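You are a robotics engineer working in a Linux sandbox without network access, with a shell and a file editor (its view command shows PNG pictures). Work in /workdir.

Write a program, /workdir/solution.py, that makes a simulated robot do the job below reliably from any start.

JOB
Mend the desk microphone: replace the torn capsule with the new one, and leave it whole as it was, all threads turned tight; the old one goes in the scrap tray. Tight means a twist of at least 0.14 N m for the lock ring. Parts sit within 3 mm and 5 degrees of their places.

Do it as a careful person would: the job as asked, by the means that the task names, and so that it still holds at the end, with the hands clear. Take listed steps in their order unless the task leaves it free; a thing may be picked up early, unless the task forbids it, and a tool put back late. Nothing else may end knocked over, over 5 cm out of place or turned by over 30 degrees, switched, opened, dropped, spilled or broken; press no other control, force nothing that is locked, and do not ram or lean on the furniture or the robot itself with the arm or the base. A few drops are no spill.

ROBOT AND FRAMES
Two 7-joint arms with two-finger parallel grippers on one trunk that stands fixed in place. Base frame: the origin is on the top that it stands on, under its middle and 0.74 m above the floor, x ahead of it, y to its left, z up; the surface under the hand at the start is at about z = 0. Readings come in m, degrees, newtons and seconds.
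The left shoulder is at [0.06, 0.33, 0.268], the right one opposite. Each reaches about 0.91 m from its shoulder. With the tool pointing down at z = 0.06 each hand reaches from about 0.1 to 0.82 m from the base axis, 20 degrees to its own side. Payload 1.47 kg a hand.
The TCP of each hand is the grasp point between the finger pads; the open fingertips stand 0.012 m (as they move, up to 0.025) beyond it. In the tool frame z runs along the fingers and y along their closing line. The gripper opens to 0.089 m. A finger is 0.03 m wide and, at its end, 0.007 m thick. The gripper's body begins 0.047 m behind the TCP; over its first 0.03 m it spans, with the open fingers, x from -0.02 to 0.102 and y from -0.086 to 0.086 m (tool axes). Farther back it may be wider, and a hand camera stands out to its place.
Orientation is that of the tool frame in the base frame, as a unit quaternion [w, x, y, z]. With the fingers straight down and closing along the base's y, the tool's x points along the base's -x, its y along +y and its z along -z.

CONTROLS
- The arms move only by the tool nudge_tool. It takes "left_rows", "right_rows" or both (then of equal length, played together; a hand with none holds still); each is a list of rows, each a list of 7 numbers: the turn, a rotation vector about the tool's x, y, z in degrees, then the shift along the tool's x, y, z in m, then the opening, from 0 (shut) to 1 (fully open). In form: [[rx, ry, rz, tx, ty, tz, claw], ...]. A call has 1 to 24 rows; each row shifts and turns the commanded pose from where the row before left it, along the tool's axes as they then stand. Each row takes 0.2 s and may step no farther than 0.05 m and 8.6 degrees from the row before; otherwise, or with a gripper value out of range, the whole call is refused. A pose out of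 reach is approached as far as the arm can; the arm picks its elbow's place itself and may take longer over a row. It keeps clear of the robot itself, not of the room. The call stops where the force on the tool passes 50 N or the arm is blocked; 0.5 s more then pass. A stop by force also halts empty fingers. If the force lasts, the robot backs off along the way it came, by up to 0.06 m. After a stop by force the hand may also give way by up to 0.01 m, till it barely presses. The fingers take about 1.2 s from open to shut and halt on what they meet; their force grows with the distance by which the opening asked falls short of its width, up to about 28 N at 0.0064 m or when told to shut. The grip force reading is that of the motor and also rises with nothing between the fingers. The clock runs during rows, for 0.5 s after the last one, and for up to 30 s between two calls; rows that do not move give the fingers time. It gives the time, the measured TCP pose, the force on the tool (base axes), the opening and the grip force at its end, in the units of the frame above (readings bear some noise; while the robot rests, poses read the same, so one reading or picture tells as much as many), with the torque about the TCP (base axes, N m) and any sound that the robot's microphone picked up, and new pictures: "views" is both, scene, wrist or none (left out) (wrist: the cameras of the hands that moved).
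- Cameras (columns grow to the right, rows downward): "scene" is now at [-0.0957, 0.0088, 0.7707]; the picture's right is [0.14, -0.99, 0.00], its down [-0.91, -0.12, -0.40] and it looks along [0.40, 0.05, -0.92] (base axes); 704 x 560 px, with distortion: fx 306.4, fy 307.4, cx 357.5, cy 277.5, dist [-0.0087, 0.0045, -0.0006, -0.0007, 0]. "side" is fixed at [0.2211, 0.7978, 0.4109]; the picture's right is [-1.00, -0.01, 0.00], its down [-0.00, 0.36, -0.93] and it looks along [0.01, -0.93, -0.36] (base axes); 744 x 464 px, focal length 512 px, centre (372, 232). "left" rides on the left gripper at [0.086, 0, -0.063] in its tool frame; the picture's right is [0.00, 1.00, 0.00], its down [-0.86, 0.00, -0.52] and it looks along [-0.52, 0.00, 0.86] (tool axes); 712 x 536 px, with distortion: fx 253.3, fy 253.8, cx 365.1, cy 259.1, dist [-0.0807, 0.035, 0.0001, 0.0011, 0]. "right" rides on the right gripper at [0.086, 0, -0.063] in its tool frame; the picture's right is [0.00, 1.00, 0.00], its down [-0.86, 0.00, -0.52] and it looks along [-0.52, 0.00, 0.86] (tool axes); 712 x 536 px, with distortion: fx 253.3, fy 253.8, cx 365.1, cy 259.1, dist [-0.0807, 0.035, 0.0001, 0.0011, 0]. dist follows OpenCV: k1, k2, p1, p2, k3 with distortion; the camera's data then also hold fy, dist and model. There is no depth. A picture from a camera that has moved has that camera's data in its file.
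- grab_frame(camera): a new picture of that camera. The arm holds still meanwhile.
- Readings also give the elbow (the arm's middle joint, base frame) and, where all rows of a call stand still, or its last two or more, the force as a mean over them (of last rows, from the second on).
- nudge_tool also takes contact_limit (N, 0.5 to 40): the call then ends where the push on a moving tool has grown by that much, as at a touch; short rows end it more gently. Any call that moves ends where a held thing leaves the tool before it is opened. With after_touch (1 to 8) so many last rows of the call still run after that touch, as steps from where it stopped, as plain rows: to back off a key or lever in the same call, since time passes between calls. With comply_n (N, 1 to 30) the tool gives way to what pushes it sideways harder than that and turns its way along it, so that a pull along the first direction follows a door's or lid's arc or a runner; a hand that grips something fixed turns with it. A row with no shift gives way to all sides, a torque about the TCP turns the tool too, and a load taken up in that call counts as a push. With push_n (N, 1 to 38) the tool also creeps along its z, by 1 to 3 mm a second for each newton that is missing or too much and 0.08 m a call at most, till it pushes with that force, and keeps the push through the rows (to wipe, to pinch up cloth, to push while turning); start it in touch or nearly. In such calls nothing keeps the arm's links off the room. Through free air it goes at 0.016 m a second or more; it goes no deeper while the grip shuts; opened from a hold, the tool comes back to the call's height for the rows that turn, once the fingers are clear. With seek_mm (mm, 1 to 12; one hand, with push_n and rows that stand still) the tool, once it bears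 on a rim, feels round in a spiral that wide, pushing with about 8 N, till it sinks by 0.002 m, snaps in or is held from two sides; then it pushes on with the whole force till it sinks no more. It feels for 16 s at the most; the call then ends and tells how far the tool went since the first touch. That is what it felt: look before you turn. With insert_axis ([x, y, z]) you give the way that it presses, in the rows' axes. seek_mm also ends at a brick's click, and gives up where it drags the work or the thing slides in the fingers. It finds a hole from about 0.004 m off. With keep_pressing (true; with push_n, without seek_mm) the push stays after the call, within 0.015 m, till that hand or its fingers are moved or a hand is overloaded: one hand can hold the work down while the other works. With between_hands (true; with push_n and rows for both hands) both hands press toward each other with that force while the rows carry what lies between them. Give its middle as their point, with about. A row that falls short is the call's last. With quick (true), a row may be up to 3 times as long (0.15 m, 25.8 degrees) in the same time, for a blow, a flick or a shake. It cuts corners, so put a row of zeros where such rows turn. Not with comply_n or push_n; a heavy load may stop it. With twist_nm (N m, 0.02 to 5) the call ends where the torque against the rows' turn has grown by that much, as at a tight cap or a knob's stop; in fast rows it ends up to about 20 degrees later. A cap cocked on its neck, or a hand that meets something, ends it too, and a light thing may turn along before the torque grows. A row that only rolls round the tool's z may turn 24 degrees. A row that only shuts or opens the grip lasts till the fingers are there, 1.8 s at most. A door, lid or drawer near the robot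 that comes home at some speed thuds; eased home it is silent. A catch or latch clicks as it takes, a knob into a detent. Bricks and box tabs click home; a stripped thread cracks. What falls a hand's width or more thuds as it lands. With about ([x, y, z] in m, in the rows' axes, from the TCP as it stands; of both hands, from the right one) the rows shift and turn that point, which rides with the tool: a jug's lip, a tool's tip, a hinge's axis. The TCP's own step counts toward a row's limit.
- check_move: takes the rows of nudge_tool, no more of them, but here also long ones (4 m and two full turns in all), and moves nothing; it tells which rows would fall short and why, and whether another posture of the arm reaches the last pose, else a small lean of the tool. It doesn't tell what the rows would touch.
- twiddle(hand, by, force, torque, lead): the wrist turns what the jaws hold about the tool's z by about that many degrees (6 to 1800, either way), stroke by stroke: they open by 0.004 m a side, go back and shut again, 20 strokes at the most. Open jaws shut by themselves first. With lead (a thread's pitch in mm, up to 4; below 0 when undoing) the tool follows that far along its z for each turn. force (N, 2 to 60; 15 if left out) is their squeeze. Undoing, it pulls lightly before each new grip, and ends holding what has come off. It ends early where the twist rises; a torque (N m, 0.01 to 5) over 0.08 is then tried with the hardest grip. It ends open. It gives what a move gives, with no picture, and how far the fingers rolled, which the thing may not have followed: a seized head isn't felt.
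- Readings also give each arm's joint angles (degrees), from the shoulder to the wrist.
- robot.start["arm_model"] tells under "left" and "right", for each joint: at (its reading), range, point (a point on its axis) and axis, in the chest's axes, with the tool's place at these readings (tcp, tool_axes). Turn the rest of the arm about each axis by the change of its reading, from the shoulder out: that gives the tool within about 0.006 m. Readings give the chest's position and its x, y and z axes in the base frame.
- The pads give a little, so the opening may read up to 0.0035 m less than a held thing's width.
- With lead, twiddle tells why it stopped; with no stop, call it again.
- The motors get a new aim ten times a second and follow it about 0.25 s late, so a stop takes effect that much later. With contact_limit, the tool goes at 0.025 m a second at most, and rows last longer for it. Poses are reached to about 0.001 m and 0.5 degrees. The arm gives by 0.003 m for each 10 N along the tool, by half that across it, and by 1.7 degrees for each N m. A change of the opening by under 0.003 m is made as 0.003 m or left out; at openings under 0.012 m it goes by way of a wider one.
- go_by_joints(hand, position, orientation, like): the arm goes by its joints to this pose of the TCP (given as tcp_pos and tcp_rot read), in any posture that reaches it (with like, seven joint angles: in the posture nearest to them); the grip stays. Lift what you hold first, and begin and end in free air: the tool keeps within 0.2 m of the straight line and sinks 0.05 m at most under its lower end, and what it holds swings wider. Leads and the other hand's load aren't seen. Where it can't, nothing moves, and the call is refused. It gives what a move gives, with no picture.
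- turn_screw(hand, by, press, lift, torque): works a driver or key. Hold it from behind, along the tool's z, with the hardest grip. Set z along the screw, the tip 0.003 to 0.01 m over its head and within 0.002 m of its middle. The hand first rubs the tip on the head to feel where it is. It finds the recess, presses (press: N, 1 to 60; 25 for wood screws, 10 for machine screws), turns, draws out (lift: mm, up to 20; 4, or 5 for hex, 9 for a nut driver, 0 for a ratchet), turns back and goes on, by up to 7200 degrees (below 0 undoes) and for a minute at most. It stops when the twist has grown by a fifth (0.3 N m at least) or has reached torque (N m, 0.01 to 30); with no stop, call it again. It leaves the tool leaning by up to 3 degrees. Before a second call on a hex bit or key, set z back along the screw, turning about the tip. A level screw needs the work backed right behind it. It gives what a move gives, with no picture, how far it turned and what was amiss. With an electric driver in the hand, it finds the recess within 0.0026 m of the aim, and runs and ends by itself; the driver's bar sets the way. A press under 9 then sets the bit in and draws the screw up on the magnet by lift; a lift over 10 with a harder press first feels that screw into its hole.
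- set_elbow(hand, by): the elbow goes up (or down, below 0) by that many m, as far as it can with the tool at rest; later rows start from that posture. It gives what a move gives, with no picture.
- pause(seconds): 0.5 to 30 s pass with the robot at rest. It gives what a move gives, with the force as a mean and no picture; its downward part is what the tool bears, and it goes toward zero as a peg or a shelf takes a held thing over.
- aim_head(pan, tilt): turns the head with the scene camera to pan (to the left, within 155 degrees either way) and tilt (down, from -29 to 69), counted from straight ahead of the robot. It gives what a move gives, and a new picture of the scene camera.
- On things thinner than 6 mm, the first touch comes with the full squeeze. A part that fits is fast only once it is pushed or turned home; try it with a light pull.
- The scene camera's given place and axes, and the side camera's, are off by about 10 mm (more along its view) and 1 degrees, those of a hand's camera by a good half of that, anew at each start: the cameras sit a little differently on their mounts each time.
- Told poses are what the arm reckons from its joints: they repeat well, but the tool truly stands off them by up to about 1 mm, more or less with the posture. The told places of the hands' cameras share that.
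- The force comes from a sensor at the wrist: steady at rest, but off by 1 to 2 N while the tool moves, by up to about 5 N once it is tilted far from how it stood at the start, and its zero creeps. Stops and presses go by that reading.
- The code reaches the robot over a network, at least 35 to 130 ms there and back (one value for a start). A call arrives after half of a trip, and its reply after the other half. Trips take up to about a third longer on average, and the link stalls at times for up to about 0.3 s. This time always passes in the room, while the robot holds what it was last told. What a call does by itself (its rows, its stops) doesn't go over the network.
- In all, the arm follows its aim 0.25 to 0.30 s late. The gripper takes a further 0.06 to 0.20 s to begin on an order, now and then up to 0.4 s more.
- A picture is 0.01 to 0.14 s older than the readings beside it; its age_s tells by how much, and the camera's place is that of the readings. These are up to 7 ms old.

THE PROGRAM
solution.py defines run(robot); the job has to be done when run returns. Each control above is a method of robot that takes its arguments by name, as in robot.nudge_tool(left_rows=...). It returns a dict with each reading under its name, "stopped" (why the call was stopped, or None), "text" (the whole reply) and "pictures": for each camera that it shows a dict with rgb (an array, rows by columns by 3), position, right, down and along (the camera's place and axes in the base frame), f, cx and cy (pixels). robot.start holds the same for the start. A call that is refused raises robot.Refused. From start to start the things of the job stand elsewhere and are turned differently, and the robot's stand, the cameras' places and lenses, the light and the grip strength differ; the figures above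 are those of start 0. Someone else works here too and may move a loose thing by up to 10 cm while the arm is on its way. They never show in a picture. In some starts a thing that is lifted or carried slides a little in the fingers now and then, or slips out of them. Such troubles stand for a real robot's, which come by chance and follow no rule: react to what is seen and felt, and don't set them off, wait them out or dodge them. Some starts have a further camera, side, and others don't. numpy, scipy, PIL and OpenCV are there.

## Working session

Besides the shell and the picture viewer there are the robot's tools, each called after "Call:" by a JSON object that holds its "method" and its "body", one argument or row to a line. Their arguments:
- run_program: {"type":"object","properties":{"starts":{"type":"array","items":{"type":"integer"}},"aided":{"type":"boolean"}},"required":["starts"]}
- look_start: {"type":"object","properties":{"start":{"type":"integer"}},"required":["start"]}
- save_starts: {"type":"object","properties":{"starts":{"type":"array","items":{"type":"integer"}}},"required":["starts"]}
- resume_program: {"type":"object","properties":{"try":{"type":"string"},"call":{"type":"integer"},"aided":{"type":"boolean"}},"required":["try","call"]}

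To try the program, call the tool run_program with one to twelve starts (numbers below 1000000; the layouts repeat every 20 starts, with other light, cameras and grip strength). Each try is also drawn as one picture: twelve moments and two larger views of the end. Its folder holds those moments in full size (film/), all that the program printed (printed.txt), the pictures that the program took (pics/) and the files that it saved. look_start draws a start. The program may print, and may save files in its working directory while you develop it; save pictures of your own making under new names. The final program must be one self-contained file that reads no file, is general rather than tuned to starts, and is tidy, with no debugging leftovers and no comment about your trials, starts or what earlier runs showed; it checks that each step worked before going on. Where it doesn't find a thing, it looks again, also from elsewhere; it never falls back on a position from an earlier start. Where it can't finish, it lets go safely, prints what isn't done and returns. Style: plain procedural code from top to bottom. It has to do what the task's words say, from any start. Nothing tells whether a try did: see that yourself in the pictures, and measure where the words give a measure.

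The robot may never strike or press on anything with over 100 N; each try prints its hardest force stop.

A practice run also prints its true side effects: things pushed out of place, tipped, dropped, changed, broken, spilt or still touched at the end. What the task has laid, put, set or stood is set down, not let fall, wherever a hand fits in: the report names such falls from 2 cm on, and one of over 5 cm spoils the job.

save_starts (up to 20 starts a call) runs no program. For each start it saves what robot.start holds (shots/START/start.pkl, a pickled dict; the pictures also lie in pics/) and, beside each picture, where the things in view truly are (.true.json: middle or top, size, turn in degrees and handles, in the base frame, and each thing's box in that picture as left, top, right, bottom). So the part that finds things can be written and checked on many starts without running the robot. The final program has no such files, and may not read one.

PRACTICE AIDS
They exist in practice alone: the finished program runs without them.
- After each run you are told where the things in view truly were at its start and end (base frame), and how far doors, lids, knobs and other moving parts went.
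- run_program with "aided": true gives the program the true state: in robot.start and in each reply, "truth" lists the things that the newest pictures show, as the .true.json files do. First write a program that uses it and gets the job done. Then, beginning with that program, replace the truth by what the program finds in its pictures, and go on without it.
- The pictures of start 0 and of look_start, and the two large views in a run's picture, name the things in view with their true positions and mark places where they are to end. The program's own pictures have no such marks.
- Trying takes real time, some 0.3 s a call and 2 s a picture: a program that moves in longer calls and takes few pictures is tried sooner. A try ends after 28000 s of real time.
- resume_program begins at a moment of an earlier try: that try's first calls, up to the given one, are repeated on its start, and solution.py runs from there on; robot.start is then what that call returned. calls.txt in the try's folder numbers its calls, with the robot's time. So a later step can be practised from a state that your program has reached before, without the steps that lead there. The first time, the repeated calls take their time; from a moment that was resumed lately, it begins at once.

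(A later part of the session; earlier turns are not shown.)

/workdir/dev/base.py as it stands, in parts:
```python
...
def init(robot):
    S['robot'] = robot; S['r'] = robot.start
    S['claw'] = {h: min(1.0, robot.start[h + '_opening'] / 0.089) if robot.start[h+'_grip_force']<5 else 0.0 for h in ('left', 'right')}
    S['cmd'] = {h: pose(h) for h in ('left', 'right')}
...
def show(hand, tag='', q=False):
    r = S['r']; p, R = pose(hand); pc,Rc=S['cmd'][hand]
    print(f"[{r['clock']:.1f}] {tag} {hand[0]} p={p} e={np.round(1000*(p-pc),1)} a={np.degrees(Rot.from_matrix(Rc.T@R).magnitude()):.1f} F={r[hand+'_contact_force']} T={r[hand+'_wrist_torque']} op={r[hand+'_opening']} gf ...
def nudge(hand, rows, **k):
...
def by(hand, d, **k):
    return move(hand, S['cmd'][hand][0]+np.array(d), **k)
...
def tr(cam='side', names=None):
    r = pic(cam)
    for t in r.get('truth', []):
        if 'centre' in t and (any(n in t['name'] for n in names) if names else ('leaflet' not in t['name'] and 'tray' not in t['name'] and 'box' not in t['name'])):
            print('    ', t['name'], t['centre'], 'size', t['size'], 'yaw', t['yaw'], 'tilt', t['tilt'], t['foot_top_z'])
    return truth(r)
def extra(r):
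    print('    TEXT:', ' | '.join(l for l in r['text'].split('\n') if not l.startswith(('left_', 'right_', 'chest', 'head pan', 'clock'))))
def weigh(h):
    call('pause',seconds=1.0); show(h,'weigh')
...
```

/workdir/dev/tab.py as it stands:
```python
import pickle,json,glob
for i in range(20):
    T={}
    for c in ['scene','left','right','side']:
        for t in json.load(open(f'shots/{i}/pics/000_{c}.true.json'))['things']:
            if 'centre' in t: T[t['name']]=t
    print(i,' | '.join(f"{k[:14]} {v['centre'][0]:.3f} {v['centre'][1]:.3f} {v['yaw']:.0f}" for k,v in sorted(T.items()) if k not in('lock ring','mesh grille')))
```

View /workdir/start0/pics/000_scene.png

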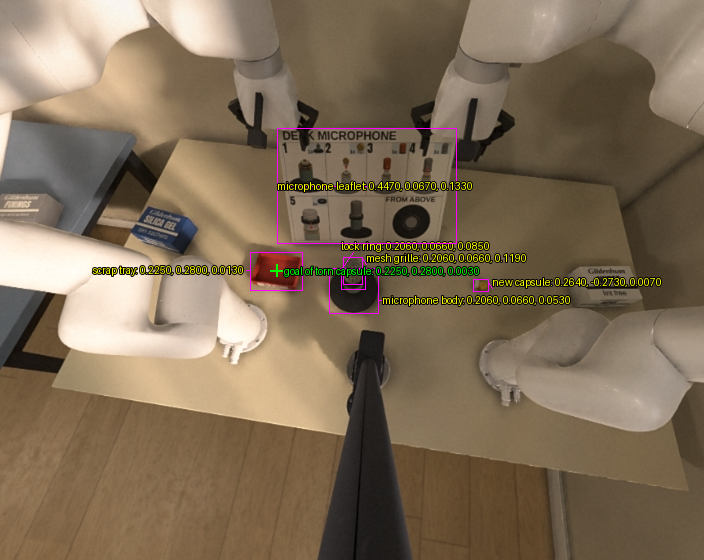

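```bash
cd /workdir; tail -30 runs/014_start0/calls.txt; cat runs/014_start0/printed.txt | tail -30; python3 dev/tab.py
```

```text
301 340.3 s nudge_tool
302 341.1 s nudge_tool
303 341.9 s nudge_tool
304 342.7 s nudge_tool
305 343.5 s nudge_tool
306 344.4 s nudge_tool
307 346.4 s nudge_tool
308 347.2 s nudge_tool
309 348.0 s nudge_tool
310 348.8 s nudge_tool
311 351.2 s nudge_tool
312 352.0 s nudge_tool
313 352.8 s nudge_tool
314 353.6 s nudge_tool
315 354.4 s nudge_tool
316 355.3 s nudge_tool
317 356.1 s nudge_tool
318 356.9 s nudge_tool
319 357.7 s nudge_tool
320 359.9 s nudge_tool
321 360.7 s nudge_tool
322 361.5 s nudge_tool
323 369.3 s nudge_tool
324 369.4 s grab_frame
325 371.0 s pause
326 371.8 s nudge_tool
327 372.6 s nudge_tool
328 373.4 s nudge_tool
329 374.2 s nudge_tool
330 374.3 s grab_frame
[361.5] move r p=[0.203  0.0669 0.1474] e=[0.  0.8 0.4] a=0.2 F=[0.1, 0.2, 0.0] T=[-0.02, 0.02, -0.01] op=0.0121 gf=28.2   
[369.3] seek r p=[0.2054 0.0641 0.1393] e=[0. 0. 0.] a=0.0 F=[-0.1, 0.2, 0.5] T=[-0.01, 0.0, -0.01] op=0.0121 gf=28.0  stopped in row 3 (right hand): it sank and bears again, or is held from two sides; the com 
    TEXT: right joints allow a turn about the tool's z of: [70.0, -280.0] | the right tool went since the first touch: [0.0023, -0.0029, -0.0067] | stopped in row 3 (right hand): it sank and bears again, or is held from two sides; the commanded pose is now the measured one
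     microphone body [0.205, 0.064, 0.053] size [0.132, 0.132, 0.106] yaw -37.0 tilt 0 [0.0, 0.106]
     new capsule [0.205, 0.064, 0.118] size [0.028, 0.014, 0.038] yaw 143.0 tilt 0 [0.099, 0.137]
[371.0] weigh r p=[0.2056 0.064  0.1393] e=[ 0.2 -0.1  0. ] a=0.2 F=[-0.4, -0.2, 1.1] T=[0.01, 0.02, -0.01] op=0.0121 gf=28.1   
[371.8] move r p=[0.2057 0.0641 0.1401] e=[ 0.3  0.  -0.2] a=0.1 F=[-0.2, 0.1, -0.3] T=[-0.01, -0.01, -0.01] op=0.0121 gf=27.1   
[372.6] move r p=[0.2058 0.0642 0.1414] e=[0.4 0.1 0.1] a=0.2 F=[-0.1, -0.1, -0.4] T=[0.0, 0.0, -0.01] op=0.0121 gf=28.5   
[373.4] move r p=[0.2057 0.0642 0.1422] e=[ 0.3  0.1 -0.1] a=0.2 F=[-0.3, -0.2, -0.4] T=[0.02, -0.02, -0.01] op=0.0121 gf=27.8   
[374.2] move r p=[0.2054 0.0643 0.1434] e=[0.  0.2 0.1] a=0.2 F=[-0.2, -0.1, -0.5] T=[0.0, -0.02, -0.02] op=0.0121 gf=28.0   
     microphone body [0.205, 0.064, 0.053] size [0.132, 0.132, 0.106] yaw -37.0 tilt 0 [0.0, 0.106]
     new capsule [0.205, 0.064, 0.122] size [0.028, 0.014, 0.038] yaw 143.0 tilt 0 [0.103, 0.141]
0 microphone bod 0.206 0.066 -37 | microphone lea 0.447 0.067 -82 | new capsule 0.264 -0.273 -11 | scrap tray 0.225 0.280 -90
1 microphone bod 0.241 0.013 -142 | microphone lea 0.449 0.048 -89 | new capsule 0.179 -0.162 -166 | scrap tray 0.225 0.280 -90
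2 microphone bod 0.182 -0.002 -118 | microphone lea 0.550 0.061 -93 | new capsule 0.234 -0.296 43 | scrap tray 0.275 0.230 -90
3 microphone bod 0.167 -0.060 -146 | microphone lea 0.449 0.037 -89 | new capsule 0.195 -0.207 -33 | scrap tray 0.225 0.330 -90
4 microphone bod 0.196 -0.138 -103 | microphone lea 0.550 -0.126 -107 | new capsule 0.189 0.084 -43 | scrap tray 0.275 0.180 -90
5 microphone bod 0.293 0.086 -120 | microphone lea 0.509 0.105 -90 | new capsule 0.166 -0.251 -134 | scrap tray 0.225 0.330 -90
6 microphone bod 0.160 -0.041 -61 | microphone lea 0.488 -0.167 -73 | new capsule 0.216 -0.173 -156 | scrap tray 0.225 0.180 -90
7 microphone bod 0.269 0.095 -75 | microphone lea 0.484 0.141 -90 | new capsule 0.134 -0.192 -175 | scrap tray 0.275 0.380 -90 | silica gel box 0.345 0.720 -99
8 microphone bod 0.074 0.164 -137 | microphone lea 0.471 0.047 -99 | new capsule 0.136 -0.003 -58 | scrap tray 0.225 0.430 -90 | silica gel box 0.295 0.770 -99
9 microphone bod 0.214 -0.026 -153 | microphone lea 0.552 -0.218 -87 | new capsule 0.263 -0.236 148 | scrap tray 0.275 0.180 -90
10 lint free wipe 0.295 -0.630 -81 | microphone bod 0.135 -0.147 -137 | microphone lea 0.460 0.013 -81 | new capsule 0.288 -0.053 -36
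11 microphone bod 0.361 -0.015 -106 | microphone lea 0.591 0.048 -94 | new capsule 0.162 -0.083 33 | scrap tray 0.162 0.051 18
12 microphone bod 0.052 0.168 -72 | microphone lea 0.501 0.093 -94 | new capsule 0.274 0.077 -116 | scrap tray 0.283 0.194 67 | silica gel box 0.295 0.770 -99
13 lint free wipe 0.345 -0.680 -81 | microphone bod 0.165 -0.071 -100 | microphone lea 0.537 -0.161 -78 | new capsule 0.289 -0.315 -130 | scrap tray 0.275 0.180 -90
14 microphone bod 0.142 0.117 -60 | microphone lea 0.448 0.246 -108 | new capsule 0.381 -0.060 1 | scrap tray 0.225 0.380 -90 | silica gel box 0.295 0.720 -99
15 microphone bod 0.241 -0.019 -143 | microphone lea 0.506 0.084 -90 | new capsule 0.120 -0.210 -144 | scrap tray 0.225 0.230 -90
16 lint free wipe 0.295 -0.630 -81 | microphone bod 0.211 -0.118 -13 | microphone lea 0.469 0.056 -83 | new capsule 0.253 -0.245 -19 | scrap tray 0.225 0.230 -90
17 microphone bod 0.316 -0.034 -40 | microphone lea 0.610 0.028 -90 | new capsule 0.170 0.085 118 | scrap tray 0.275 0.230 -90
18 microphone bod 0.264 0.057 -118 | microphone lea 0.496 0.124 -92 | new capsule 0.294 -0.155 -155 | scrap tray 0.225 0.330 -90
19 microphone bod 0.333 -0.053 -79 | microphone lea 0.553 -0.093 -93 | new capsule 0.078 -0.129 -89 | scrap tray 0.225 0.130 -90
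```

```bash
cd /workdir; cat > solution.py <<'E'
import sys; sys.path.insert(0,'/workdir/dev')
from base import *
def run(robot):
    init(robot)
    h='right'
    tr(h,['new','body'])
    for i in range(10):
        r=by(h,[0,0,-0.001]); extra(r)
    tr(h,['new','body'])
    weigh(h)
    for i in range(12):
        r=by(h,[0,0,0.001]); extra(r)
        if r['right_contact_force'][2]<-4: break
    tr(h,['new','body'])
E
```

```text
(no output)
```

Call:
{"method": "resume_program", "body": {
  "try": "014_start0",
  "call": 323,
  "aided": true
}}

```text
start 0: the program ran to its end; ended at 389 s after 26 calls; force stops 0; side effects: cm capsule is still touched; picture: runs/015_start0/film.png
truly, at the start (base frame, m): microphone body middle [0.206, 0.066, 0.053], turned -37.0 degrees; mesh grille middle [0.206, 0.066, 0.119], turned -37.0 degrees; new capsule middle [0.264, -0.273, 0.007], turned -11.0 degrees; lock ring middle [0.206, 0.066, 0.085], turned -37.0 degrees; scrap tray top [0.225, 0.28, 0.003], turned -90.0 degrees; microphone leaflet middle [0.447, 0.067, 0.133], turned -82.0 degrees; scrap tray middle [0.225, 0.28, 0.013], turned -90.0 degrees
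truly, at the end (base frame, m): microphone body middle [0.205, 0.064, 0.053], turned -37.0 degrees; pop screen middle [0.295, -0.01, 0.025], turned -36.0 degrees; mesh grille middle [0.19, -0.11, 0.033], turned -36.0 degrees; new capsule middle [0.205, 0.064, 0.12], turned 143.0 degrees; lock ring middle [0.28, -0.101, 0.008], turned 172.0 degrees; torn capsule middle [0.224, 0.28, 0.023], turned -37.0 degrees; scrap tray top [0.225, 0.28, 0.003], turned -90.0 degrees; microphone leaflet middle [0.447, 0.067, 0.133], turned -82.0 degrees; scrap tray middle [0.225, 0.28, 0.013], turned -90.0 degrees; silica gel box middle [0.295, 0.62, 0.03], turned -99.0 degrees
. ] a=0.0 F=[-3.4, -8.6, 17.6] T=[-0.21, 0.11, 0.0] op=0.0121 gf=28.0   
    TEXT: right joints allow a turn about the tool's z of: [60.0, -280.0]
[381.6] move r p=[0.2056 0.0647 0.1391] e=[ 0.   0.1 -3. ] a=0.2 F=[-3.0, -7.4, 15.8] T=[-0.23, 0.11, 0.03] op=0.0121 gf=27.9   
    TEXT: right joints allow a turn about the tool's z of: [60.0, -280.0]
    TEXT: right joints allow a turn about the tool's z of: [60.0, -280.0]
[382.4] move r p=[0.2055 0.0647 0.1391] e=[0. 0. 0.] a=0.0 F=[-2.7, -6.4, 13.8] T=[-0.18, 0.09, 0.0] op=0.0121 gf=28.1   
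    TEXT: right joints allow a turn about the tool's z of: [60.0, -280.0]
[383.2] move r p=[0.2055 0.0647 0.1392] e=[ 0.   0.  -0.9] a=0.0 F=[-2.4, -5.4, 11.5] T=[-0.14, 0.04, 0.02] op=0.0121 gf=27.9   
    TEXT: right joints allow a turn about the tool's z of: [60.0, -280.0]
[384.0] move r p=[0.2055 0.0647 0.1392] e=[ 0.   0.  -1.9] a=0.0 F=[-1.9, -4.0, 9.2] T=[-0.15, 0.05, 0.01] op=0.0121 gf=27.9   
    TEXT: right joints allow a turn about the tool's z of: [60.0, -280.0]
[384.8] move r p=[0.2055 0.0646 0.1392] e=[ 0.  -0.1 -2.9] a=0.1 F=[-1.3, -3.1, 7.1] T=[-0.09, 0.06, 0.0] op=0.0121 gf=27.6   
    TEXT: right joints allow a turn about the tool's z of: [60.0, -280.0]
[385.6] move r p=[0.2055 0.0646 0.1392] e=[ 0.  -0.1 -3.9] a=0.2 F=[-1.0, -2.2, 4.9] T=[-0.04, 0.05, -0.01] op=0.0121 gf=27.6   
    TEXT: right joints allow a turn about the tool's z of: [60.0, -280.0]
    TEXT: right joints allow a turn about the tool's z of: [70.0, -280.0]
[386.4] move r p=[0.2055 0.0646 0.1393] e=[0. 0. 0.] a=0.0 F=[-0.6, -1.0, 2.8] T=[-0.03, 0.02, -0.01] op=0.0121 gf=27.7   
    TEXT: right joints allow a turn about the tool's z of: [70.0, -280.0]
[387.3] move r p=[0.2055 0.0645 0.1393] e=[ 0.  -0.1 -1. ] a=0.0 F=[0.0, 0.0, 0.8] T=[0.01, 0.02, -0.01] op=0.0121 gf=28.0   
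    TEXT: right joints allow a turn about the tool's z of: [70.0, -280.0]
[388.1] move r p=[0.2056 0.0644 0.1403] e=[ 0.1 -0.2 -1. ] a=0.2 F=[-0.2, 0.0, -0.2] T=[0.0, -0.03, -0.01] op=0.0121 gf=28.2   
    TEXT: right joints allow a turn about the tool's z of: [70.0, -280.0]
[388.9] move r p=[0.2056 0.0643 0.1414] e=[ 0.1 -0.3 -0.9] a=0.0 F=[0.0, -0.3, -0.1] T=[0.0, 0.02, -0.02] op=0.0121 gf=27.5   
    TEXT: right joints allow a turn about the tool's z of: [70.0, -280.0]
     microphone body [0.205, 0.064, 0.053] size [0.132, 0.132, 0.106] yaw -37.0 tilt 0 [0.0, 0.106]
     new capsule [0.205, 0.064, 0.12] size [0.028, 0.014, 0.038] yaw 143.0 tilt 0 [0.101, 0.139]
```

```bash
cd /workdir; grep -v "TEXT: right joints allow a turn about the tool's z of: \[[0-9.]*, -280.0\]$" runs/015_start0/printed.txt
```

```text
     microphone body [0.205, 0.064, 0.053] size [0.132, 0.132, 0.106] yaw -37.0 tilt 0 [0.0, 0.106]
     new capsule [0.205, 0.064, 0.118] size [0.028, 0.014, 0.038] yaw 143.0 tilt 0 [0.099, 0.137]
[370.2] move r p=[0.2056 0.0643 0.1393] e=[0.1 0.  1. ] a=0.2 F=[-0.3, -0.8, 2.6] T=[-0.02, 0.05, -0.01] op=0.0121 gf=27.9   
[371.0] move r p=[0.2056 0.0643 0.1393] e=[0.1 0.  2. ] a=0.2 F=[-0.9, -1.8, 4.8] T=[-0.06, 0.04, 0.0] op=0.0121 gf=27.3   
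[371.8] move r p=[0.2056 0.0644 0.1393] e=[0.1 0.1 3. ] a=0.1 F=[-1.4, -3.2, 7.0] T=[-0.07, 0.05, 0.0] op=0.0121 gf=28.1   
[372.6] move r p=[0.2056 0.0644 0.1392] e=[0.1 0.1 3.9] a=0.1 F=[-1.9, -3.9, 9.0] T=[-0.14, 0.03, 0.01] op=0.0121 gf=27.7   
[373.4] move r p=[0.2056 0.0644 0.1392] e=[0. 0. 0.] a=0.0 F=[-2.0, -5.1, 11.1] T=[-0.14, 0.09, 0.02] op=0.0121 gf=27.8   
[374.2] move r p=[0.2056 0.0644 0.1392] e=[0. 0. 1.] a=0.0 F=[-2.5, -6.2, 13.3] T=[-0.18, 0.11, 0.03] op=0.0121 gf=28.8   
[375.1] move r p=[0.2056 0.0645 0.1392] e=[0.  0.1 2. ] a=0.2 F=[-3.0, -7.4, 15.4] T=[-0.2, 0.09, 0.02] op=0.0121 gf=27.9   
[375.9] move r p=[0.2056 0.0645 0.1391] e=[0.  0.1 2.9] a=0.2 F=[-3.4, -8.5, 17.7] T=[-0.23, 0.12, -0.03] op=0.0121 gf=27.9   
[376.7] move r p=[0.2056 0.0646 0.1391] e=[0.  0.2 3.9] a=0.2 F=[-3.8, -9.4, 19.8] T=[-0.27, 0.13, 0.02] op=0.0121 gf=28.0   
[377.5] move r p=[0.2056 0.0646 0.1391] e=[0. 0. 0.] a=0.0 F=[-4.3, -10.6, 21.9] T=[-0.3, 0.13, 0.01] op=0.0121 gf=28.1   
     microphone body [0.205, 0.064, 0.053] size [0.132, 0.132, 0.106] yaw -37.0 tilt 0 [0.0, 0.106]
     new capsule [0.205, 0.064, 0.118] size [0.028, 0.014, 0.038] yaw 143.0 tilt 0 [0.099, 0.137]
[379.2] weigh r p=[0.2056 0.0646 0.1391] e=[0. 0. 0.] a=0.0 F=[-4.0, -10.3, 21.8] T=[-0.31, 0.15, 0.01] op=0.0121 gf=27.6   
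[380.0] move r p=[0.2056 0.0647 0.1391] e=[ 0.   0.1 -1. ] a=0.0 F=[-3.9, -9.6, 19.8] T=[-0.29, 0.11, 0.0] op=0.0121 gf=28.0   
[380.8] move r p=[0.2056 0.0647 0.1391] e=[ 0.   0.1 -2. ] a=0.0 F=[-3.4, -8.6, 17.6] T=[-0.21, 0.11, 0.0] op=0.0121 gf=28.0   
[381.6] move r p=[0.2056 0.0647 0.1391] e=[ 0.   0.1 -3. ] a=0.2 F=[-3.0, -7.4, 15.8] T=[-0.23, 0.11, 0.03] op=0.0121 gf=27.9   
[382.4] move r p=[0.2055 0.0647 0.1391] e=[0. 0. 0.] a=0.0 F=[-2.7, -6.4, 13.8] T=[-0.18, 0.09, 0.0] op=0.0121 gf=28.1   
[383.2] move r p=[0.2055 0.0647 0.1392] e=[ 0.   0.  -0.9] a=0.0 F=[-2.4, -5.4, 11.5] T=[-0.14, 0.04, 0.02] op=0.0121 gf=27.9   
[384.0] move r p=[0.2055 0.0647 0.1392] e=[ 0.   0.  -1.9] a=0.0 F=[-1.9, -4.0, 9.2] T=[-0.15, 0.05, 0.01] op=0.0121 gf=27.9   
[384.8] move r p=[0.2055 0.0646 0.1392] e=[ 0.  -0.1 -2.9] a=0.1 F=[-1.3, -3.1, 7.1] T=[-0.09, 0.06, 0.0] op=0.0121 gf=27.6   
[385.6] move r p=[0.2055 0.0646 0.1392] e=[ 0.  -0.1 -3.9] a=0.2 F=[-1.0, -2.2, 4.9] T=[-0.04, 0.05, -0.01] op=0.0121 gf=27.6   
[386.4] move r p=[0.2055 0.0646 0.1393] e=[0. 0. 0.] a=0.0 F=[-0.6, -1.0, 2.8] T=[-0.03, 0.02, -0.01] op=0.0121 gf=27.7   
[387.3] move r p=[0.2055 0.0645 0.1393] e=[ 0.  -0.1 -1. ] a=0.0 F=[0.0, 0.0, 0.8] T=[0.01, 0.02, -0.01] op=0.0121 gf=28.0   
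[388.1] move r p=[0.2056 0.0644 0.1403] e=[ 0.1 -0.2 -1. ] a=0.2 F=[-0.2, 0.0, -0.2] T=[0.0, -0.03, -0.01] op=0.0121 gf=28.2   
[388.9] move r p=[0.2056 0.0643 0.1414] e=[ 0.1 -0.3 -0.9] a=0.0 F=[0.0, -0.3, -0.1] T=[0.0, 0.02, -0.02] op=0.0121 gf=27.5   
     microphone body [0.205, 0.064, 0.053] size [0.132, 0.132, 0.106] yaw -37.0 tilt 0 [0.0, 0.106]
     new capsule [0.205, 0.064, 0.12] size [0.028, 0.014, 0.038] yaw 143.0 tilt 0 [0.101, 0.139]
```

```bash
cd /workdir; for r in 012 013; do echo == $r; cut -c1-190 runs/${r}_start0/printed.txt | tail -70; done
```

```text
== 012
     new capsule [0.465, -0.279, 0.007] size [0.028, 0.014, 0.038] yaw -84.0 tilt 92 [-0.001, 0.014]
[236.0] move r p=[ 0.446  -0.2819  0.0693] e=[-0.4 -0.6  0.9] a=0.2 F=[1.8, -0.2, -0.8] T=[0.01, 0.05, 0.06] op=0.0279 gf=27.9   
[239.0] move r p=[ 0.4814 -0.2779  0.0688] e=[ 0.2 -0.9  1.1] a=0.4 F=[-1.4, -0.8, 0.0] T=[0.11, -0.19, -0.08] op=0.0279 gf=27.6 [6.7, 31.8, 0.2, 100.7, 0.3, 82.4, -0.2]  
     new capsule [0.459, -0.28, 0.049] size [0.028, 0.014, 0.038] yaw -84.0 tilt 3 [0.03, 0.069]
[239.9] move r p=[ 0.4819 -0.2775  0.0437] e=[ 0.7 -0.5  1. ] a=0.5 F=[-1.0, -0.8, -0.2] T=[0.12, -0.12, -0.07] op=0.0279 gf=28.0   
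[241.5] move r p=[ 0.4811 -0.2778  0.0383] e=[0. 0. 0.] a=0.0 F=[-1.2, -1.2, 0.3] T=[0.16, -0.14, -0.11] op=0.0279 gf=28.0  stopped in row 5 (right hand): the force on the tool changed by as
     new capsule [0.459, -0.28, 0.019] size [0.028, 0.014, 0.038] yaw -84.0 tilt 3 [0.0, 0.039]
[242.8] grip r p=[ 0.481  -0.2778  0.0383] e=[-0.1  0.   0. ] a=0.0 F=[-1.3, -1.2, 0.1] T=[0.16, -0.16, -0.11] op=0.0484 gf=0.0   
     new capsule [0.46, -0.281, 0.019] size [0.028, 0.014, 0.038] yaw -84.0 tilt 0 [0.0, 0.038]
     new capsule [0.46, -0.281, 0.019] size [0.028, 0.014, 0.038] yaw -84.0 tilt 0 [0.0, 0.038]
[247.6] move r p=[ 0.5032 -0.275   0.0703] e=[-0.7  0.  -0.8] a=0.0 F=[-1.4, -1.0, -0.1] T=[0.13, -0.14, -0.09] op=0.0484 gf=0.0   
     new capsule [0.46, -0.281, 0.019] size [0.028, 0.014, 0.038] yaw -84.0 tilt 0 [0.0, 0.038]
[248.7] move r p=[ 0.4803 -0.2769  0.0386] e=[-0.8  0.9  0.3] a=0.0 F=[-1.4, -0.9, 0.0] T=[0.13, -0.17, -0.09] op=0.0484 gf=0.1   
[250.1] grip r p=[ 0.4803 -0.277   0.0386] e=[-0.8  0.8  0.3] a=0.0 F=[-1.2, -1.3, 0.5] T=[0.16, -0.15, -0.11] op=0.0279 gf=27.6   
[250.9] move r p=[ 0.4813 -0.277   0.0433] e=[0.2 0.8 0. ] a=0.0 F=[-1.6, -1.1, -0.2] T=[0.15, -0.18, -0.08] op=0.0279 gf=27.4   
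[252.5] move r p=[ 0.4814 -0.2769  0.0388] e=[0. 0. 0.] a=0.0 F=[-1.5, -1.3, 0.7] T=[0.17, -0.15, -0.11] op=0.0279 gf=27.7  stopped in row 5 (right hand): the force on the tool changed by as
     new capsule [0.461, -0.279, 0.019] size [0.028, 0.014, 0.038] yaw -83.0 tilt 1 [0.0, 0.038]
[253.8] grip r p=[ 0.4814 -0.2769  0.0388] e=[0. 0. 0.] a=0.0 F=[-1.2, -1.2, 0.3] T=[0.17, -0.15, -0.12] op=0.0488 gf=0.0   
     new capsule [0.461, -0.28, 0.019] size [0.028, 0.014, 0.038] yaw -83.0 tilt 0 [0.0, 0.038]
     new capsule [0.461, -0.28, 0.019] size [0.028, 0.014, 0.038] yaw -83.0 tilt 0 [0.0, 0.038]
[258.6] move r p=[ 0.5031 -0.2739  0.071 ] e=[-1.1  0.2 -0.6] a=0.0 F=[-1.5, -1.1, -0.2] T=[0.14, -0.15, -0.1] op=0.0488 gf=0.0   
     new capsule [0.461, -0.28, 0.019] size [0.028, 0.014, 0.038] yaw -83.0 tilt 0 [0.0, 0.038]
[259.7] move r p=[ 0.4808 -0.277   0.0382] e=[-0.6 -0.1 -0.6] a=0.0 F=[-1.6, -1.1, 0.3] T=[0.14, -0.22, -0.1] op=0.0488 gf=0.1   
[261.3] grip r p=[ 0.4809 -0.277   0.0385] e=[-0.5 -0.1 -0.3] a=0.0 F=[-1.3, -1.3, 0.4] T=[0.17, -0.16, -0.11] op=0.0279 gf=27.9   
[262.1] move r p=[ 0.4806 -0.2773  0.0436] e=[-0.8 -0.4 -0.2] a=0.0 F=[-1.4, -1.1, -0.4] T=[0.14, -0.14, -0.12] op=0.0279 gf=28.3   
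[263.8] move r p=[ 0.481  -0.2773  0.0384] e=[0. 0. 0.] a=0.0 F=[-1.2, -1.1, 0.4] T=[0.15, -0.15, -0.11] op=0.0279 gf=28.2  stopped in row 5 (right hand): the force on the tool changed by as
     new capsule [0.461, -0.279, 0.019] size [0.028, 0.014, 0.038] yaw -83.0 tilt 0 [0.0, 0.038]
[265.1] grip r p=[ 0.481  -0.2773  0.0384] e=[0. 0. 0.] a=0.0 F=[-1.1, -1.2, -0.1] T=[0.16, -0.12, -0.11] op=0.0488 gf=0.0   
     new capsule [0.461, -0.279, 0.019] size [0.028, 0.014, 0.038] yaw -83.0 tilt 0 [0.0, 0.038]
     new capsule [0.461, -0.279, 0.019] size [0.028, 0.014, 0.038] yaw -83.0 tilt 0 [0.0, 0.038]
[269.7] move r p=[ 0.5026 -0.2744  0.0707] e=[-1.2  0.1 -0.5] a=0.0 F=[-1.4, -1.0, -0.1] T=[0.13, -0.14, -0.1] op=0.0488 gf=0.0   
     new capsule [0.461, -0.279, 0.019] size [0.028, 0.014, 0.038] yaw -83.0 tilt 0 [0.0, 0.038]
[271.4] move r p=[ 0.4819 -0.2776  0.0386] e=[ 0.9 -0.3  0.2] a=0.0 F=[-1.3, -1.4, 0.1] T=[0.18, -0.17, -0.13] op=0.0488 gf=0.0   
[272.8] grip r p=[ 0.4819 -0.2777  0.0385] e=[ 0.9 -0.4  0.1] a=0.0 F=[-1.3, -1.3, 0.3] T=[0.15, -0.16, -0.11] op=0.0279 gf=27.5   
[273.6] move r p=[ 0.4814 -0.2776  0.0428] e=[ 0.4 -0.3 -0.6] a=0.1 F=[-1.2, -1.2, -0.3] T=[0.16, -0.12, -0.11] op=0.0279 gf=27.7   
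[275.2] move r p=[ 0.4818 -0.2775  0.0386] e=[0. 0. 0.] a=0.0 F=[-1.4, -1.2, 0.3] T=[0.16, -0.15, -0.12] op=0.0279 gf=27.9  stopped in row 5 (right hand): the force on the tool changed by as
     new capsule [0.461, -0.28, 0.019] size [0.028, 0.014, 0.038] yaw -83.0 tilt 0 [0.0, 0.038]
[276.5] grip r p=[ 0.4818 -0.2775  0.0386] e=[0. 0. 0.] a=0.0 F=[-1.4, -1.2, 0.2] T=[0.15, -0.17, -0.11] op=0.0488 gf=0.1   
     new capsule [0.461, -0.28, 0.019] size [0.028, 0.014, 0.038] yaw -83.0 tilt 0 [0.0, 0.038]
     new capsule [0.461, -0.28, 0.019] size [0.028, 0.014, 0.038] yaw -83.0 tilt 0 [0.0, 0.038]
[281.1] move r p=[ 0.5035 -0.2746  0.071 ] e=[-1.1  0.1 -0.4] a=0.2 F=[-1.6, -1.1, -0.1] T=[0.16, -0.16, -0.11] op=0.0488 gf=0.0   
     new capsule [0.461, -0.28, 0.019] size [0.028, 0.014, 0.038] yaw -83.0 tilt 0 [0.0, 0.038]
[282.2] move r p=[ 0.4815 -0.2769  0.0387] e=[-0.3  0.6  0.1] a=0.1 F=[-1.1, -1.3, 0.2] T=[0.16, -0.14, -0.11] op=0.0488 gf=0.1   
[283.6] grip r p=[ 0.4817 -0.277   0.0387] e=[-0.1  0.5  0.1] a=0.1 F=[-1.1, -1.2, 0.3] T=[0.13, -0.13, -0.09] op=0.0279 gf=27.8   
[284.4] move r p=[ 0.4812 -0.2769  0.0437] e=[-0.6  0.6  0.1] a=0.1 F=[-1.5, -1.1, -0.2] T=[0.16, -0.17, -0.11] op=0.0279 gf=27.6   
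== 013
   settle [ 0.3  0.  -0.5] -> [ 0.1  0.  -0.5] 
   settle [ 0.1  0.  -0.5] -> [ 0.  -0.1  0.8] 
   settle [ 0.  -0.1  0.8] -> [ 0.2 -0.1 -0.3] 
OFFSET 0 0 [-0.2  0.   1.7]
[310.1] move r p=[0.2053 0.0647 0.1414] e=[0. 0. 0.] a=0.0 F=[0.1, 0.0, -0.1] T=[-0.03, 0.0, -0.02] op=0.0121 gf=27.8  stopped in row 9 (right hand): the force on the tool changed by as much
   AT [ 0.4 -0.5  7.6]
[311.0] move r p=[0.204  0.0645 0.1475] e=[-0.7  0.   0.5] a=0.0 F=[0.0, 0.0, -0.4] T=[-0.01, 0.0, -0.01] op=0.0121 gf=27.6   
[311.8] move r p=[0.2034 0.0637 0.1476] e=[-0.7 -0.   0.6] a=0.0 F=[0.1, -0.1, -0.2] T=[0.02, 0.02, 0.0] op=0.0121 gf=28.0   
   settle [ 0.7  0.  -0.6] -> [ 0.4 -0.2  0.9] 
   settle [ 0.4 -0.2  0.9] -> [-0.9 -0.1 -0.1] 
   settle [-0.9 -0.1 -0.1] -> [ 0.2 -0.2  0. ] 
OFFSET 0 1 [-0.3  1.   2. ]
[316.5] move r p=[0.204  0.0634 0.1429] e=[0. 0. 0.] a=0.0 F=[0.5, 0.5, -0.1] T=[0.01, 0.0, -0.01] op=0.0121 gf=28.3  stopped in row 8 (right hand): the force on the tool changed by as much 
   AT [0.1 1.3 6.1]
[317.3] move r p=[0.2039 0.0633 0.1467] e=[-0.2 -0.4 -0.3] a=0.0 F=[0.0, 0.1, -0.3] T=[-0.02, 0.03, -0.02] op=0.0121 gf=28.2   
[318.1] move r p=[0.203  0.0633 0.1464] e=[-0.5  0.4 -0.6] a=0.0 F=[0.1, 0.2, -0.3] T=[-0.03, 0.03, -0.02] op=0.0121 gf=28.5   
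   settle [ 0.5 -0.4  0.6] -> [ 0.3  0.8 -0.6] 
   settle [ 0.3  0.8 -0.6] -> [-0.4 -0.5 -0.4] 
   settle [-0.4 -0.5 -0.4] -> [-0.8  0.5  0.8] 
   settle [-0.8  0.5  0.8] -> [ 0.5 -0.4 -0.2] 
   settle [ 0.5 -0.4 -0.2] -> [ 0.4 -0.3 -0.1] 
   settle [ 0.4 -0.3 -0.1] -> [-0.7  0.5 -0.1] 
OFFSET 0 2 [0.9 2.  1.9]
[325.0] move r p=[0.2037 0.0625 0.1426] e=[0. 0. 0.] a=0.0 F=[0.1, -0.4, 0.4] T=[0.01, 0.02, 0.0] op=0.0121 gf=27.7  stopped in row 7 (right hand): the force on the tool changed by as much a
   AT [0.4 2.2 6.4]
[325.8] move r p=[0.2035 0.0625 0.147 ] e=[ 0.  -0.4  0. ] a=0.0 F=[0.0, 0.1, -0.5] T=[-0.02, 0.01, -0.02] op=0.0121 gf=27.9   
[326.6] move r p=[0.2053 0.0655 0.1472] e=[-0.   0.2  0.2] a=0.0 F=[0.0, -0.1, -0.2] T=[0.02, -0.01, -0.02] op=0.0121 gf=28.0   
OFFSET 0 -1 [-0.1 -1.2  1.8]
[328.9] move r p=[0.2052 0.0654 0.1421] e=[0. 0. 0.] a=0.0 F=[-0.1, -0.1, 0.0] T=[-0.02, 0.0, -0.01] op=0.0121 gf=28.2  stopped in row 8 (right hand): the force on the tool changed by as muc
   AT [-0.1 -1.   6.9]
[329.7] move r p=[0.2051 0.065  0.1472] e=[-0.2 -0.3  0.2] a=0.1 F=[0.0, 0.0, -0.2] T=[0.0, 0.0, -0.02] op=0.0121 gf=28.4   
[330.5] move r p=[0.2062 0.0663 0.1468] e=[ 0.3  0.2 -0.2] a=0.1 F=[-0.1, -0.2, -0.4] T=[0.03, -0.01, -0.02] op=0.0121 gf=27.5   
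OFFSET 0 -2 [ 0.1 -2.3  2.2]
[332.5] move r p=[0.206  0.0662 0.1429] e=[0. 0. 0.] a=0.0 F=[0.0, -0.1, 0.5] T=[0.03, 0.03, -0.01] op=0.0121 gf=28.3  stopped in row 7 (right hand): the force on the tool changed by as much
   AT [ 0.  -2.1  6.1]
[333.3] move r p=[0.2058 0.0661 0.1469] e=[-0.1  0.  -0.1] a=0.0 F=[-0.1, 0.1, -0.1] T=[-0.01, 0.0, -0.01] op=0.0121 gf=28.1   
[334.1] move r p=[0.2064 0.0635 0.1467] e=[ 0.9 -0.4 -0.3] a=0.1 F=[0.1, 0.3, -0.2] T=[-0.04, 0.03, -0.01] op=0.0121 gf=28.3   
   settle [-0.9  0.4  0.3] -> [ 0.6 -0.7 -0.6] 
   settle [ 0.6 -0.7 -0.6] -> [0.2 0.2 0.4] 
OFFSET 1 0 [1.  0.3 2.4]
[339.1] move r p=[0.2053 0.064  0.1365] e=[0. 0. 0.] a=0.0 F=[0.2, 0.0, 0.6] T=[-0.02, 0.03, -0.01] op=0.0121 gf=28.2  stopped in row 14 (right hand): the force on the tool changed by as muc
   AT [ 0.8  0.  12.5]
[339.9] move r p=[0.2056 0.0635 0.1468] e=[ 0.1 -0.4 -0.2] a=0.1 F=[0.0, -0.1, -0.6] T=[0.01, 0.0, -0.02] op=0.0121 gf=27.8   
[340.8] move r p=[0.2065 0.0628 0.1467] e=[ 0.2 -0.5 -0.3] a=0.1 F=[0.0, -0.2, -0.2] T=[0.02, 0.01, -0.02] op=0.0121 gf=28.0   
   settle [-0.2  0.5  0.3] -> [-0.1  0.4  0.3] 
   settle [-0.1  0.4  0.3] -> [-0.1 -0.6 -0.4] 
   settle [-0.1 -0.6 -0.4] -> [0.6 0.8 0.7] 
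   settle [0.6 0.8 0.7] -> [-0.  -0.8 -0.9] 
   settle [-0.  -0.8 -0.9] -> [-0.2 -0.2  0.2] 
OFFSET 2 0 [ 2.  -0.3  2.2]
[347.2] move r p=[0.2059 0.0642 0.1415] e=[0. 0. 0.] a=0.0 F=[-0.3, 0.2, 0.8] T=[0.03, 0.03, -0.02] op=0.0121 gf=28.1  stopped in row 8 (right hand): the force on the tool changed by as much
   AT [ 1.1 -0.5  7.5]
[348.0] move r p=[0.2074 0.0621 0.1464] e=[ 1.1 -1.2 -0.6] a=0.1 F=[0.1, 0.0, -0.2] T=[0.0, 0.02, -0.01] op=0.0121 gf=28.2   
[348.8] move r p=[0.2048 0.0638 0.1474] e=[ 0.9 -1.3  0.4] a=0.0 F=[-0.1, 0.0, -0.4] T=[0.0, -0.02, -0.01] op=0.0121 gf=27.9   
   settle [-0.9  1.3 -0.4] -> [ 0.3 -0.2  0.1] 
OFFSET -1 0 [-1.4  0.   2.1]
[351.7] move r p=[0.2037 0.0653 0.1427] e=[0. 0. 0.] a=0.0 F=[0.0, 0.0, 0.4] T=[0.01, 0.02, -0.02] op=0.0121 gf=28.4  stopped in row 7 (right hand): the force on the tool changed by as much 
   AT [-1.3 -0.   6.3]
[352.5] move r p=[0.2038 0.0653 0.1469] e=[-0.1  0.2 -0.1] a=0.0 F=[0.1, 0.0, -0.3] T=[0.01, 0.02, -0.01] op=0.0121 gf=27.4   
[353.3] move r p=[0.2038 0.0654 0.1468] e=[ 0.7 -0.3 -0.2] a=0.0 F=[-0.1, 0.3, -0.4] T=[-0.02, 0.0, -0.01] op=0.0121 gf=28.1   
   settle [-0.7  0.3  0.2] -> [ 0.6 -0.5 -0.6] 
   settle [ 0.6 -0.5 -0.6] -> [-0.5  0.5  0.9] 
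   settle [-0.5  0.5  0.9] -> [ 0.4 -0.4 -0.2] 
   settle [ 0.4 -0.4 -0.2] -> [ 0.4 -0.4 -0.2] 
   settle [ 0.4 -0.4 -0.2] -> [-0.8  0.6  0.1] 
   settle [-0.8  0.6  0.1] -> [ 0.5 -0.2  0.1] 
OFFSET -2 0 [-2.5  0.1  2.1]
[360.2] move r p=[0.2029 0.066  0.1427] e=[0. 0. 0.] a=0.0 F=[-0.2, -0.1, 0.7] T=[-0.02, 0.0, -0.02] op=0.0121 gf=28.0  stopped in row 7 (right hand): the force on the tool changed by as muc
   AT [-2.3 -0.1  6.3]
[361.0] move r p=[0.2027 0.0659 0.147 ] e=[-0.4  0.2  0. ] a=0.0 F=[-0.1, 0.0, -0.4] T=[0.01, -0.02, -0.02] op=0.0121 gf=28.4   
```

```bash
cd /workdir; cat > solution.py <<'E'
import sys; sys.path.insert(0,'/workdir/dev')
from base import *
def run(robot):
    init(robot)
    h='right'
    tr(h,['new','body'])
    for f in (15,22,28,34,38):
        r=nudge(h,[[0,0,0,0,0,0,0]]*10,push_n=f,comply_n=2); show(h,f'push{f}'); tr(h,['new','body'])
        if 'heard' in r['text']: break
    weigh(h)
    for i in range(12):
        r=by(h,[0,0,0.001])
        if r['right_contact_force'][2]<-4: break
    tr(h,['new','body'])
E
```

```text
(no output)
```

Call:
{"method": "resume_program", "body": {
  "try": "014_start0",
  "call": 323,
  "aided": true
}}

```text
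start 0: the program ran to its end; ended at 389 s after 21 calls; force stops 0; side effects: cm capsule is still touched; picture: runs/016_start0/film.png
truly, at the start (base frame, m): microphone body middle [0.206, 0.066, 0.053], turned -37.0 degrees; mesh grille middle [0.206, 0.066, 0.119], turned -37.0 degrees; new capsule middle [0.264, -0.273, 0.007], turned -11.0 degrees; lock ring middle [0.206, 0.066, 0.085], turned -37.0 degrees; scrap tray top [0.225, 0.28, 0.003], turned -90.0 degrees; microphone leaflet middle [0.447, 0.067, 0.133], turned -82.0 degrees; scrap tray middle [0.225, 0.28, 0.013], turned -90.0 degrees
truly, at the end (base frame, m): microphone body middle [0.205, 0.064, 0.053], turned -37.0 degrees; pop screen middle [0.295, -0.01, 0.025], turned -36.0 degrees; mesh grille middle [0.19, -0.11, 0.033], turned -36.0 degrees; new capsule middle [0.205, 0.063, 0.117], turned 143.0 degrees; lock ring middle [0.28, -0.101, 0.008], turned 172.0 degrees; torn capsule middle [0.224, 0.28, 0.023], turned -37.0 degrees; scrap tray top [0.225, 0.28, 0.003], turned -90.0 degrees; microphone leaflet middle [0.447, 0.067, 0.133], turned -82.0 degrees; scrap tray middle [0.225, 0.28, 0.013], turned -90.0 degrees; silica gel box middle [0.295, 0.62, 0.03], turned -99.0 degrees
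, 0.106]
     new capsule [0.205, 0.064, 0.118] size [0.028, 0.014, 0.038] yaw 143.0 tilt 1 [0.099, 0.137]
    TEXT: right joints allow a turn about the tool's z of: [60.0, -280.0] | heard: snap
[377.4] push28 r p=[0.2054 0.0636 0.1382] e=[0. 0. 0.] a=0.0 F=[-1.2, -0.9, 26.7] T=[-0.16, 0.06, -0.02] op=0.0121 gf=27.8   ['heard: snap']
     microphone body [0.205, 0.064, 0.053] size [0.132, 0.132, 0.106] yaw -37.0 tilt 0 [0.0, 0.106]
     new capsule [0.205, 0.064, 0.117] size [0.028, 0.014, 0.038] yaw 143.0 tilt 0 [0.098, 0.136]
[379.1] weigh r p=[0.2055 0.0636 0.1382] e=[0.1 0.  0. ] a=0.1 F=[-1.1, -1.1, 26.5] T=[-0.13, 0.11, -0.03] op=0.0121 gf=27.8   
[379.9] move r p=[0.2055 0.0636 0.1382] e=[ 0.1  0.  -1. ] a=0.1 F=[-0.7, -0.2, 24.3] T=[-0.06, 0.07, 0.02] op=0.0121 gf=28.1   
[380.8] move r p=[0.2055 0.0636 0.1382] e=[ 0.1  0.  -2. ] a=0.1 F=[-0.5, 1.2, 22.2] T=[-0.05, 0.05, 0.02] op=0.0121 gf=27.9   
[381.6] move r p=[0.2055 0.0636 0.1381] e=[ 0.1  0.  -3.1] a=0.1 F=[0.0, 2.0, 20.1] T=[-0.01, 0.06, 0.03] op=0.0121 gf=28.1   
    TEXT: right joints allow a turn about the tool's z of: [60.0, -280.0]
[382.4] move r p=[0.2055 0.0635 0.1381] e=[0. 0. 0.] a=0.0 F=[0.5, 3.6, 17.7] T=[-0.01, 0.05, 0.02] op=0.0121 gf=27.3   
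[383.2] move r p=[0.2055 0.0635 0.1381] e=[ 0.  0. -1.] a=0.0 F=[0.6, 4.5, 15.9] T=[0.01, 0.02, 0.02] op=0.0121 gf=28.0   
[384.0] move r p=[0.2055 0.0635 0.1381] e=[ 0.  0. -2.] a=0.0 F=[1.3, 5.5, 13.6] T=[0.08, 0.03, 0.02] op=0.0121 gf=28.3   
[384.8] move r p=[0.2055 0.0635 0.1381] e=[ 0.  0. -3.] a=0.0 F=[1.8, 6.9, 11.6] T=[0.07, 0.05, 0.02] op=0.0121 gf=28.1   
    TEXT: right joints allow a turn about the tool's z of: [70.0, -280.0]
[385.6] move r p=[0.2055 0.0635 0.1381] e=[0. 0. 0.] a=0.0 F=[2.0, 7.8, 9.5] T=[0.12, 0.02, 0.03] op=0.0121 gf=28.4   
[386.4] move r p=[0.2055 0.0635 0.1381] e=[ 0.  0. -1.] a=0.2 F=[2.7, 9.2, 7.0] T=[0.12, 0.04, 0.03] op=0.0121 gf=27.9   
[387.2] move r p=[0.2055 0.0634 0.1381] e=[ 0.  -0.1 -2. ] a=0.2 F=[3.0, 10.4, 4.9] T=[0.12, 0.02, 0.03] op=0.0121 gf=28.2   
[388.0] move r p=[0.2054 0.0634 0.1382] e=[-0.1 -0.1 -2.9] a=0.2 F=[3.3, 11.5, 2.9] T=[0.15, 0.0, 0.01] op=0.0121 gf=28.0   
[388.9] move r p=[0.2054 0.0631 0.1383] e=[-0.1 -0.4 -3.8] a=0.2 F=[3.6, 11.9, 0.8] T=[0.26, -0.04, 0.0] op=0.0121 gf=28.2   
     microphone body [0.205, 0.064, 0.053] size [0.132, 0.132, 0.106] yaw -37.0 tilt 0 [0.0, 0.106]
     new capsule [0.205, 0.063, 0.117] size [0.028, 0.014, 0.038] yaw 143.0 tilt 0 [0.098, 0.136]
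```

```bash
cd /workdir; cut -c1-260 runs/016_start0/printed.txt
```

```text
     microphone body [0.205, 0.064, 0.053] size [0.132, 0.132, 0.106] yaw -37.0 tilt 0 [0.0, 0.106]
     new capsule [0.205, 0.064, 0.118] size [0.028, 0.014, 0.038] yaw 143.0 tilt 0 [0.099, 0.137]
    TEXT: right joints allow a turn about the tool's z of: [60.0, -280.0]
[372.0] push15 r p=[0.2057 0.0642 0.1391] e=[0. 0. 0.] a=0.0 F=[-1.9, -2.1, 16.2] T=[-0.06, 0.07, -0.01] op=0.0121 gf=27.3   
     microphone body [0.205, 0.064, 0.053] size [0.132, 0.132, 0.106] yaw -37.0 tilt 0 [0.0, 0.106]
     new capsule [0.205, 0.064, 0.118] size [0.028, 0.014, 0.038] yaw 143.0 tilt 0 [0.099, 0.137]
    TEXT: right joints allow a turn about the tool's z of: [60.0, -280.0]
[374.7] push22 r p=[0.2054 0.0641 0.139 ] e=[0. 0. 0.] a=0.0 F=[0.0, -2.0, 22.0] T=[-0.08, 0.0, -0.02] op=0.0121 gf=28.1   
     microphone body [0.205, 0.064, 0.053] size [0.132, 0.132, 0.106] yaw -37.0 tilt 0 [0.0, 0.106]
     new capsule [0.205, 0.064, 0.118] size [0.028, 0.014, 0.038] yaw 143.0 tilt 1 [0.099, 0.137]
    TEXT: right joints allow a turn about the tool's z of: [60.0, -280.0] | heard: snap
[377.4] push28 r p=[0.2054 0.0636 0.1382] e=[0. 0. 0.] a=0.0 F=[-1.2, -0.9, 26.7] T=[-0.16, 0.06, -0.02] op=0.0121 gf=27.8   ['heard: snap']
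     microphone body [0.205, 0.064, 0.053] size [0.132, 0.132, 0.106] yaw -37.0 tilt 0 [0.0, 0.106]
     new capsule [0.205, 0.064, 0.117] size [0.028, 0.014, 0.038] yaw 143.0 tilt 0 [0.098, 0.136]
[379.1] weigh r p=[0.2055 0.0636 0.1382] e=[0.1 0.  0. ] a=0.1 F=[-1.1, -1.1, 26.5] T=[-0.13, 0.11, -0.03] op=0.0121 gf=27.8   
[379.9] move r p=[0.2055 0.0636 0.1382] e=[ 0.1  0.  -1. ] a=0.1 F=[-0.7, -0.2, 24.3] T=[-0.06, 0.07, 0.02] op=0.0121 gf=28.1   
[380.8] move r p=[0.2055 0.0636 0.1382] e=[ 0.1  0.  -2. ] a=0.1 F=[-0.5, 1.2, 22.2] T=[-0.05, 0.05, 0.02] op=0.0121 gf=27.9   
[381.6] move r p=[0.2055 0.0636 0.1381] e=[ 0.1  0.  -3.1] a=0.1 F=[0.0, 2.0, 20.1] T=[-0.01, 0.06, 0.03] op=0.0121 gf=28.1   
    TEXT: right joints allow a turn about the tool's z of: [60.0, -280.0]
[382.4] move r p=[0.2055 0.0635 0.1381] e=[0. 0. 0.] a=0.0 F=[0.5, 3.6, 17.7] T=[-0.01, 0.05, 0.02] op=0.0121 gf=27.3   
[383.2] move r p=[0.2055 0.0635 0.1381] e=[ 0.  0. -1.] a=0.0 F=[0.6, 4.5, 15.9] T=[0.01, 0.02, 0.02] op=0.0121 gf=28.0   
[384.0] move r p=[0.2055 0.0635 0.1381] e=[ 0.  0. -2.] a=0.0 F=[1.3, 5.5, 13.6] T=[0.08, 0.03, 0.02] op=0.0121 gf=28.3   
[384.8] move r p=[0.2055 0.0635 0.1381] e=[ 0.  0. -3.] a=0.0 F=[1.8, 6.9, 11.6] T=[0.07, 0.05, 0.02] op=0.0121 gf=28.1   
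    TEXT: right joints allow a turn about the tool's z of: [70.0, -280.0]
[385.6] move r p=[0.2055 0.0635 0.1381] e=[0. 0. 0.] a=0.0 F=[2.0, 7.8, 9.5] T=[0.12, 0.02, 0.03] op=0.0121 gf=28.4   
[386.4] move r p=[0.2055 0.0635 0.1381] e=[ 0.  0. -1.] a=0.2 F=[2.7, 9.2, 7.0] T=[0.12, 0.04, 0.03] op=0.0121 gf=27.9   
[387.2] move r p=[0.2055 0.0634 0.1381] e=[ 0.  -0.1 -2. ] a=0.2 F=[3.0, 10.4, 4.9] T=[0.12, 0.02, 0.03] op=0.0121 gf=28.2   
[388.0] move r p=[0.2054 0.0634 0.1382] e=[-0.1 -0.1 -2.9] a=0.2 F=[3.3, 11.5, 2.9] T=[0.15, 0.0, 0.01] op=0.0121 gf=28.0   
[388.9] move r p=[0.2054 0.0631 0.1383] e=[-0.1 -0.4 -3.8] a=0.2 F=[3.6, 11.9, 0.8] T=[0.26, -0.04, 0.0] op=0.0121 gf=28.2   
     microphone body [0.205, 0.064, 0.053] size [0.132, 0.132, 0.106] yaw -37.0 tilt 0 [0.0, 0.106]
     new capsule [0.205, 0.063, 0.117] size [0.028, 0.014, 0.038] yaw 143.0 tilt 0 [0.098, 0.136]
```

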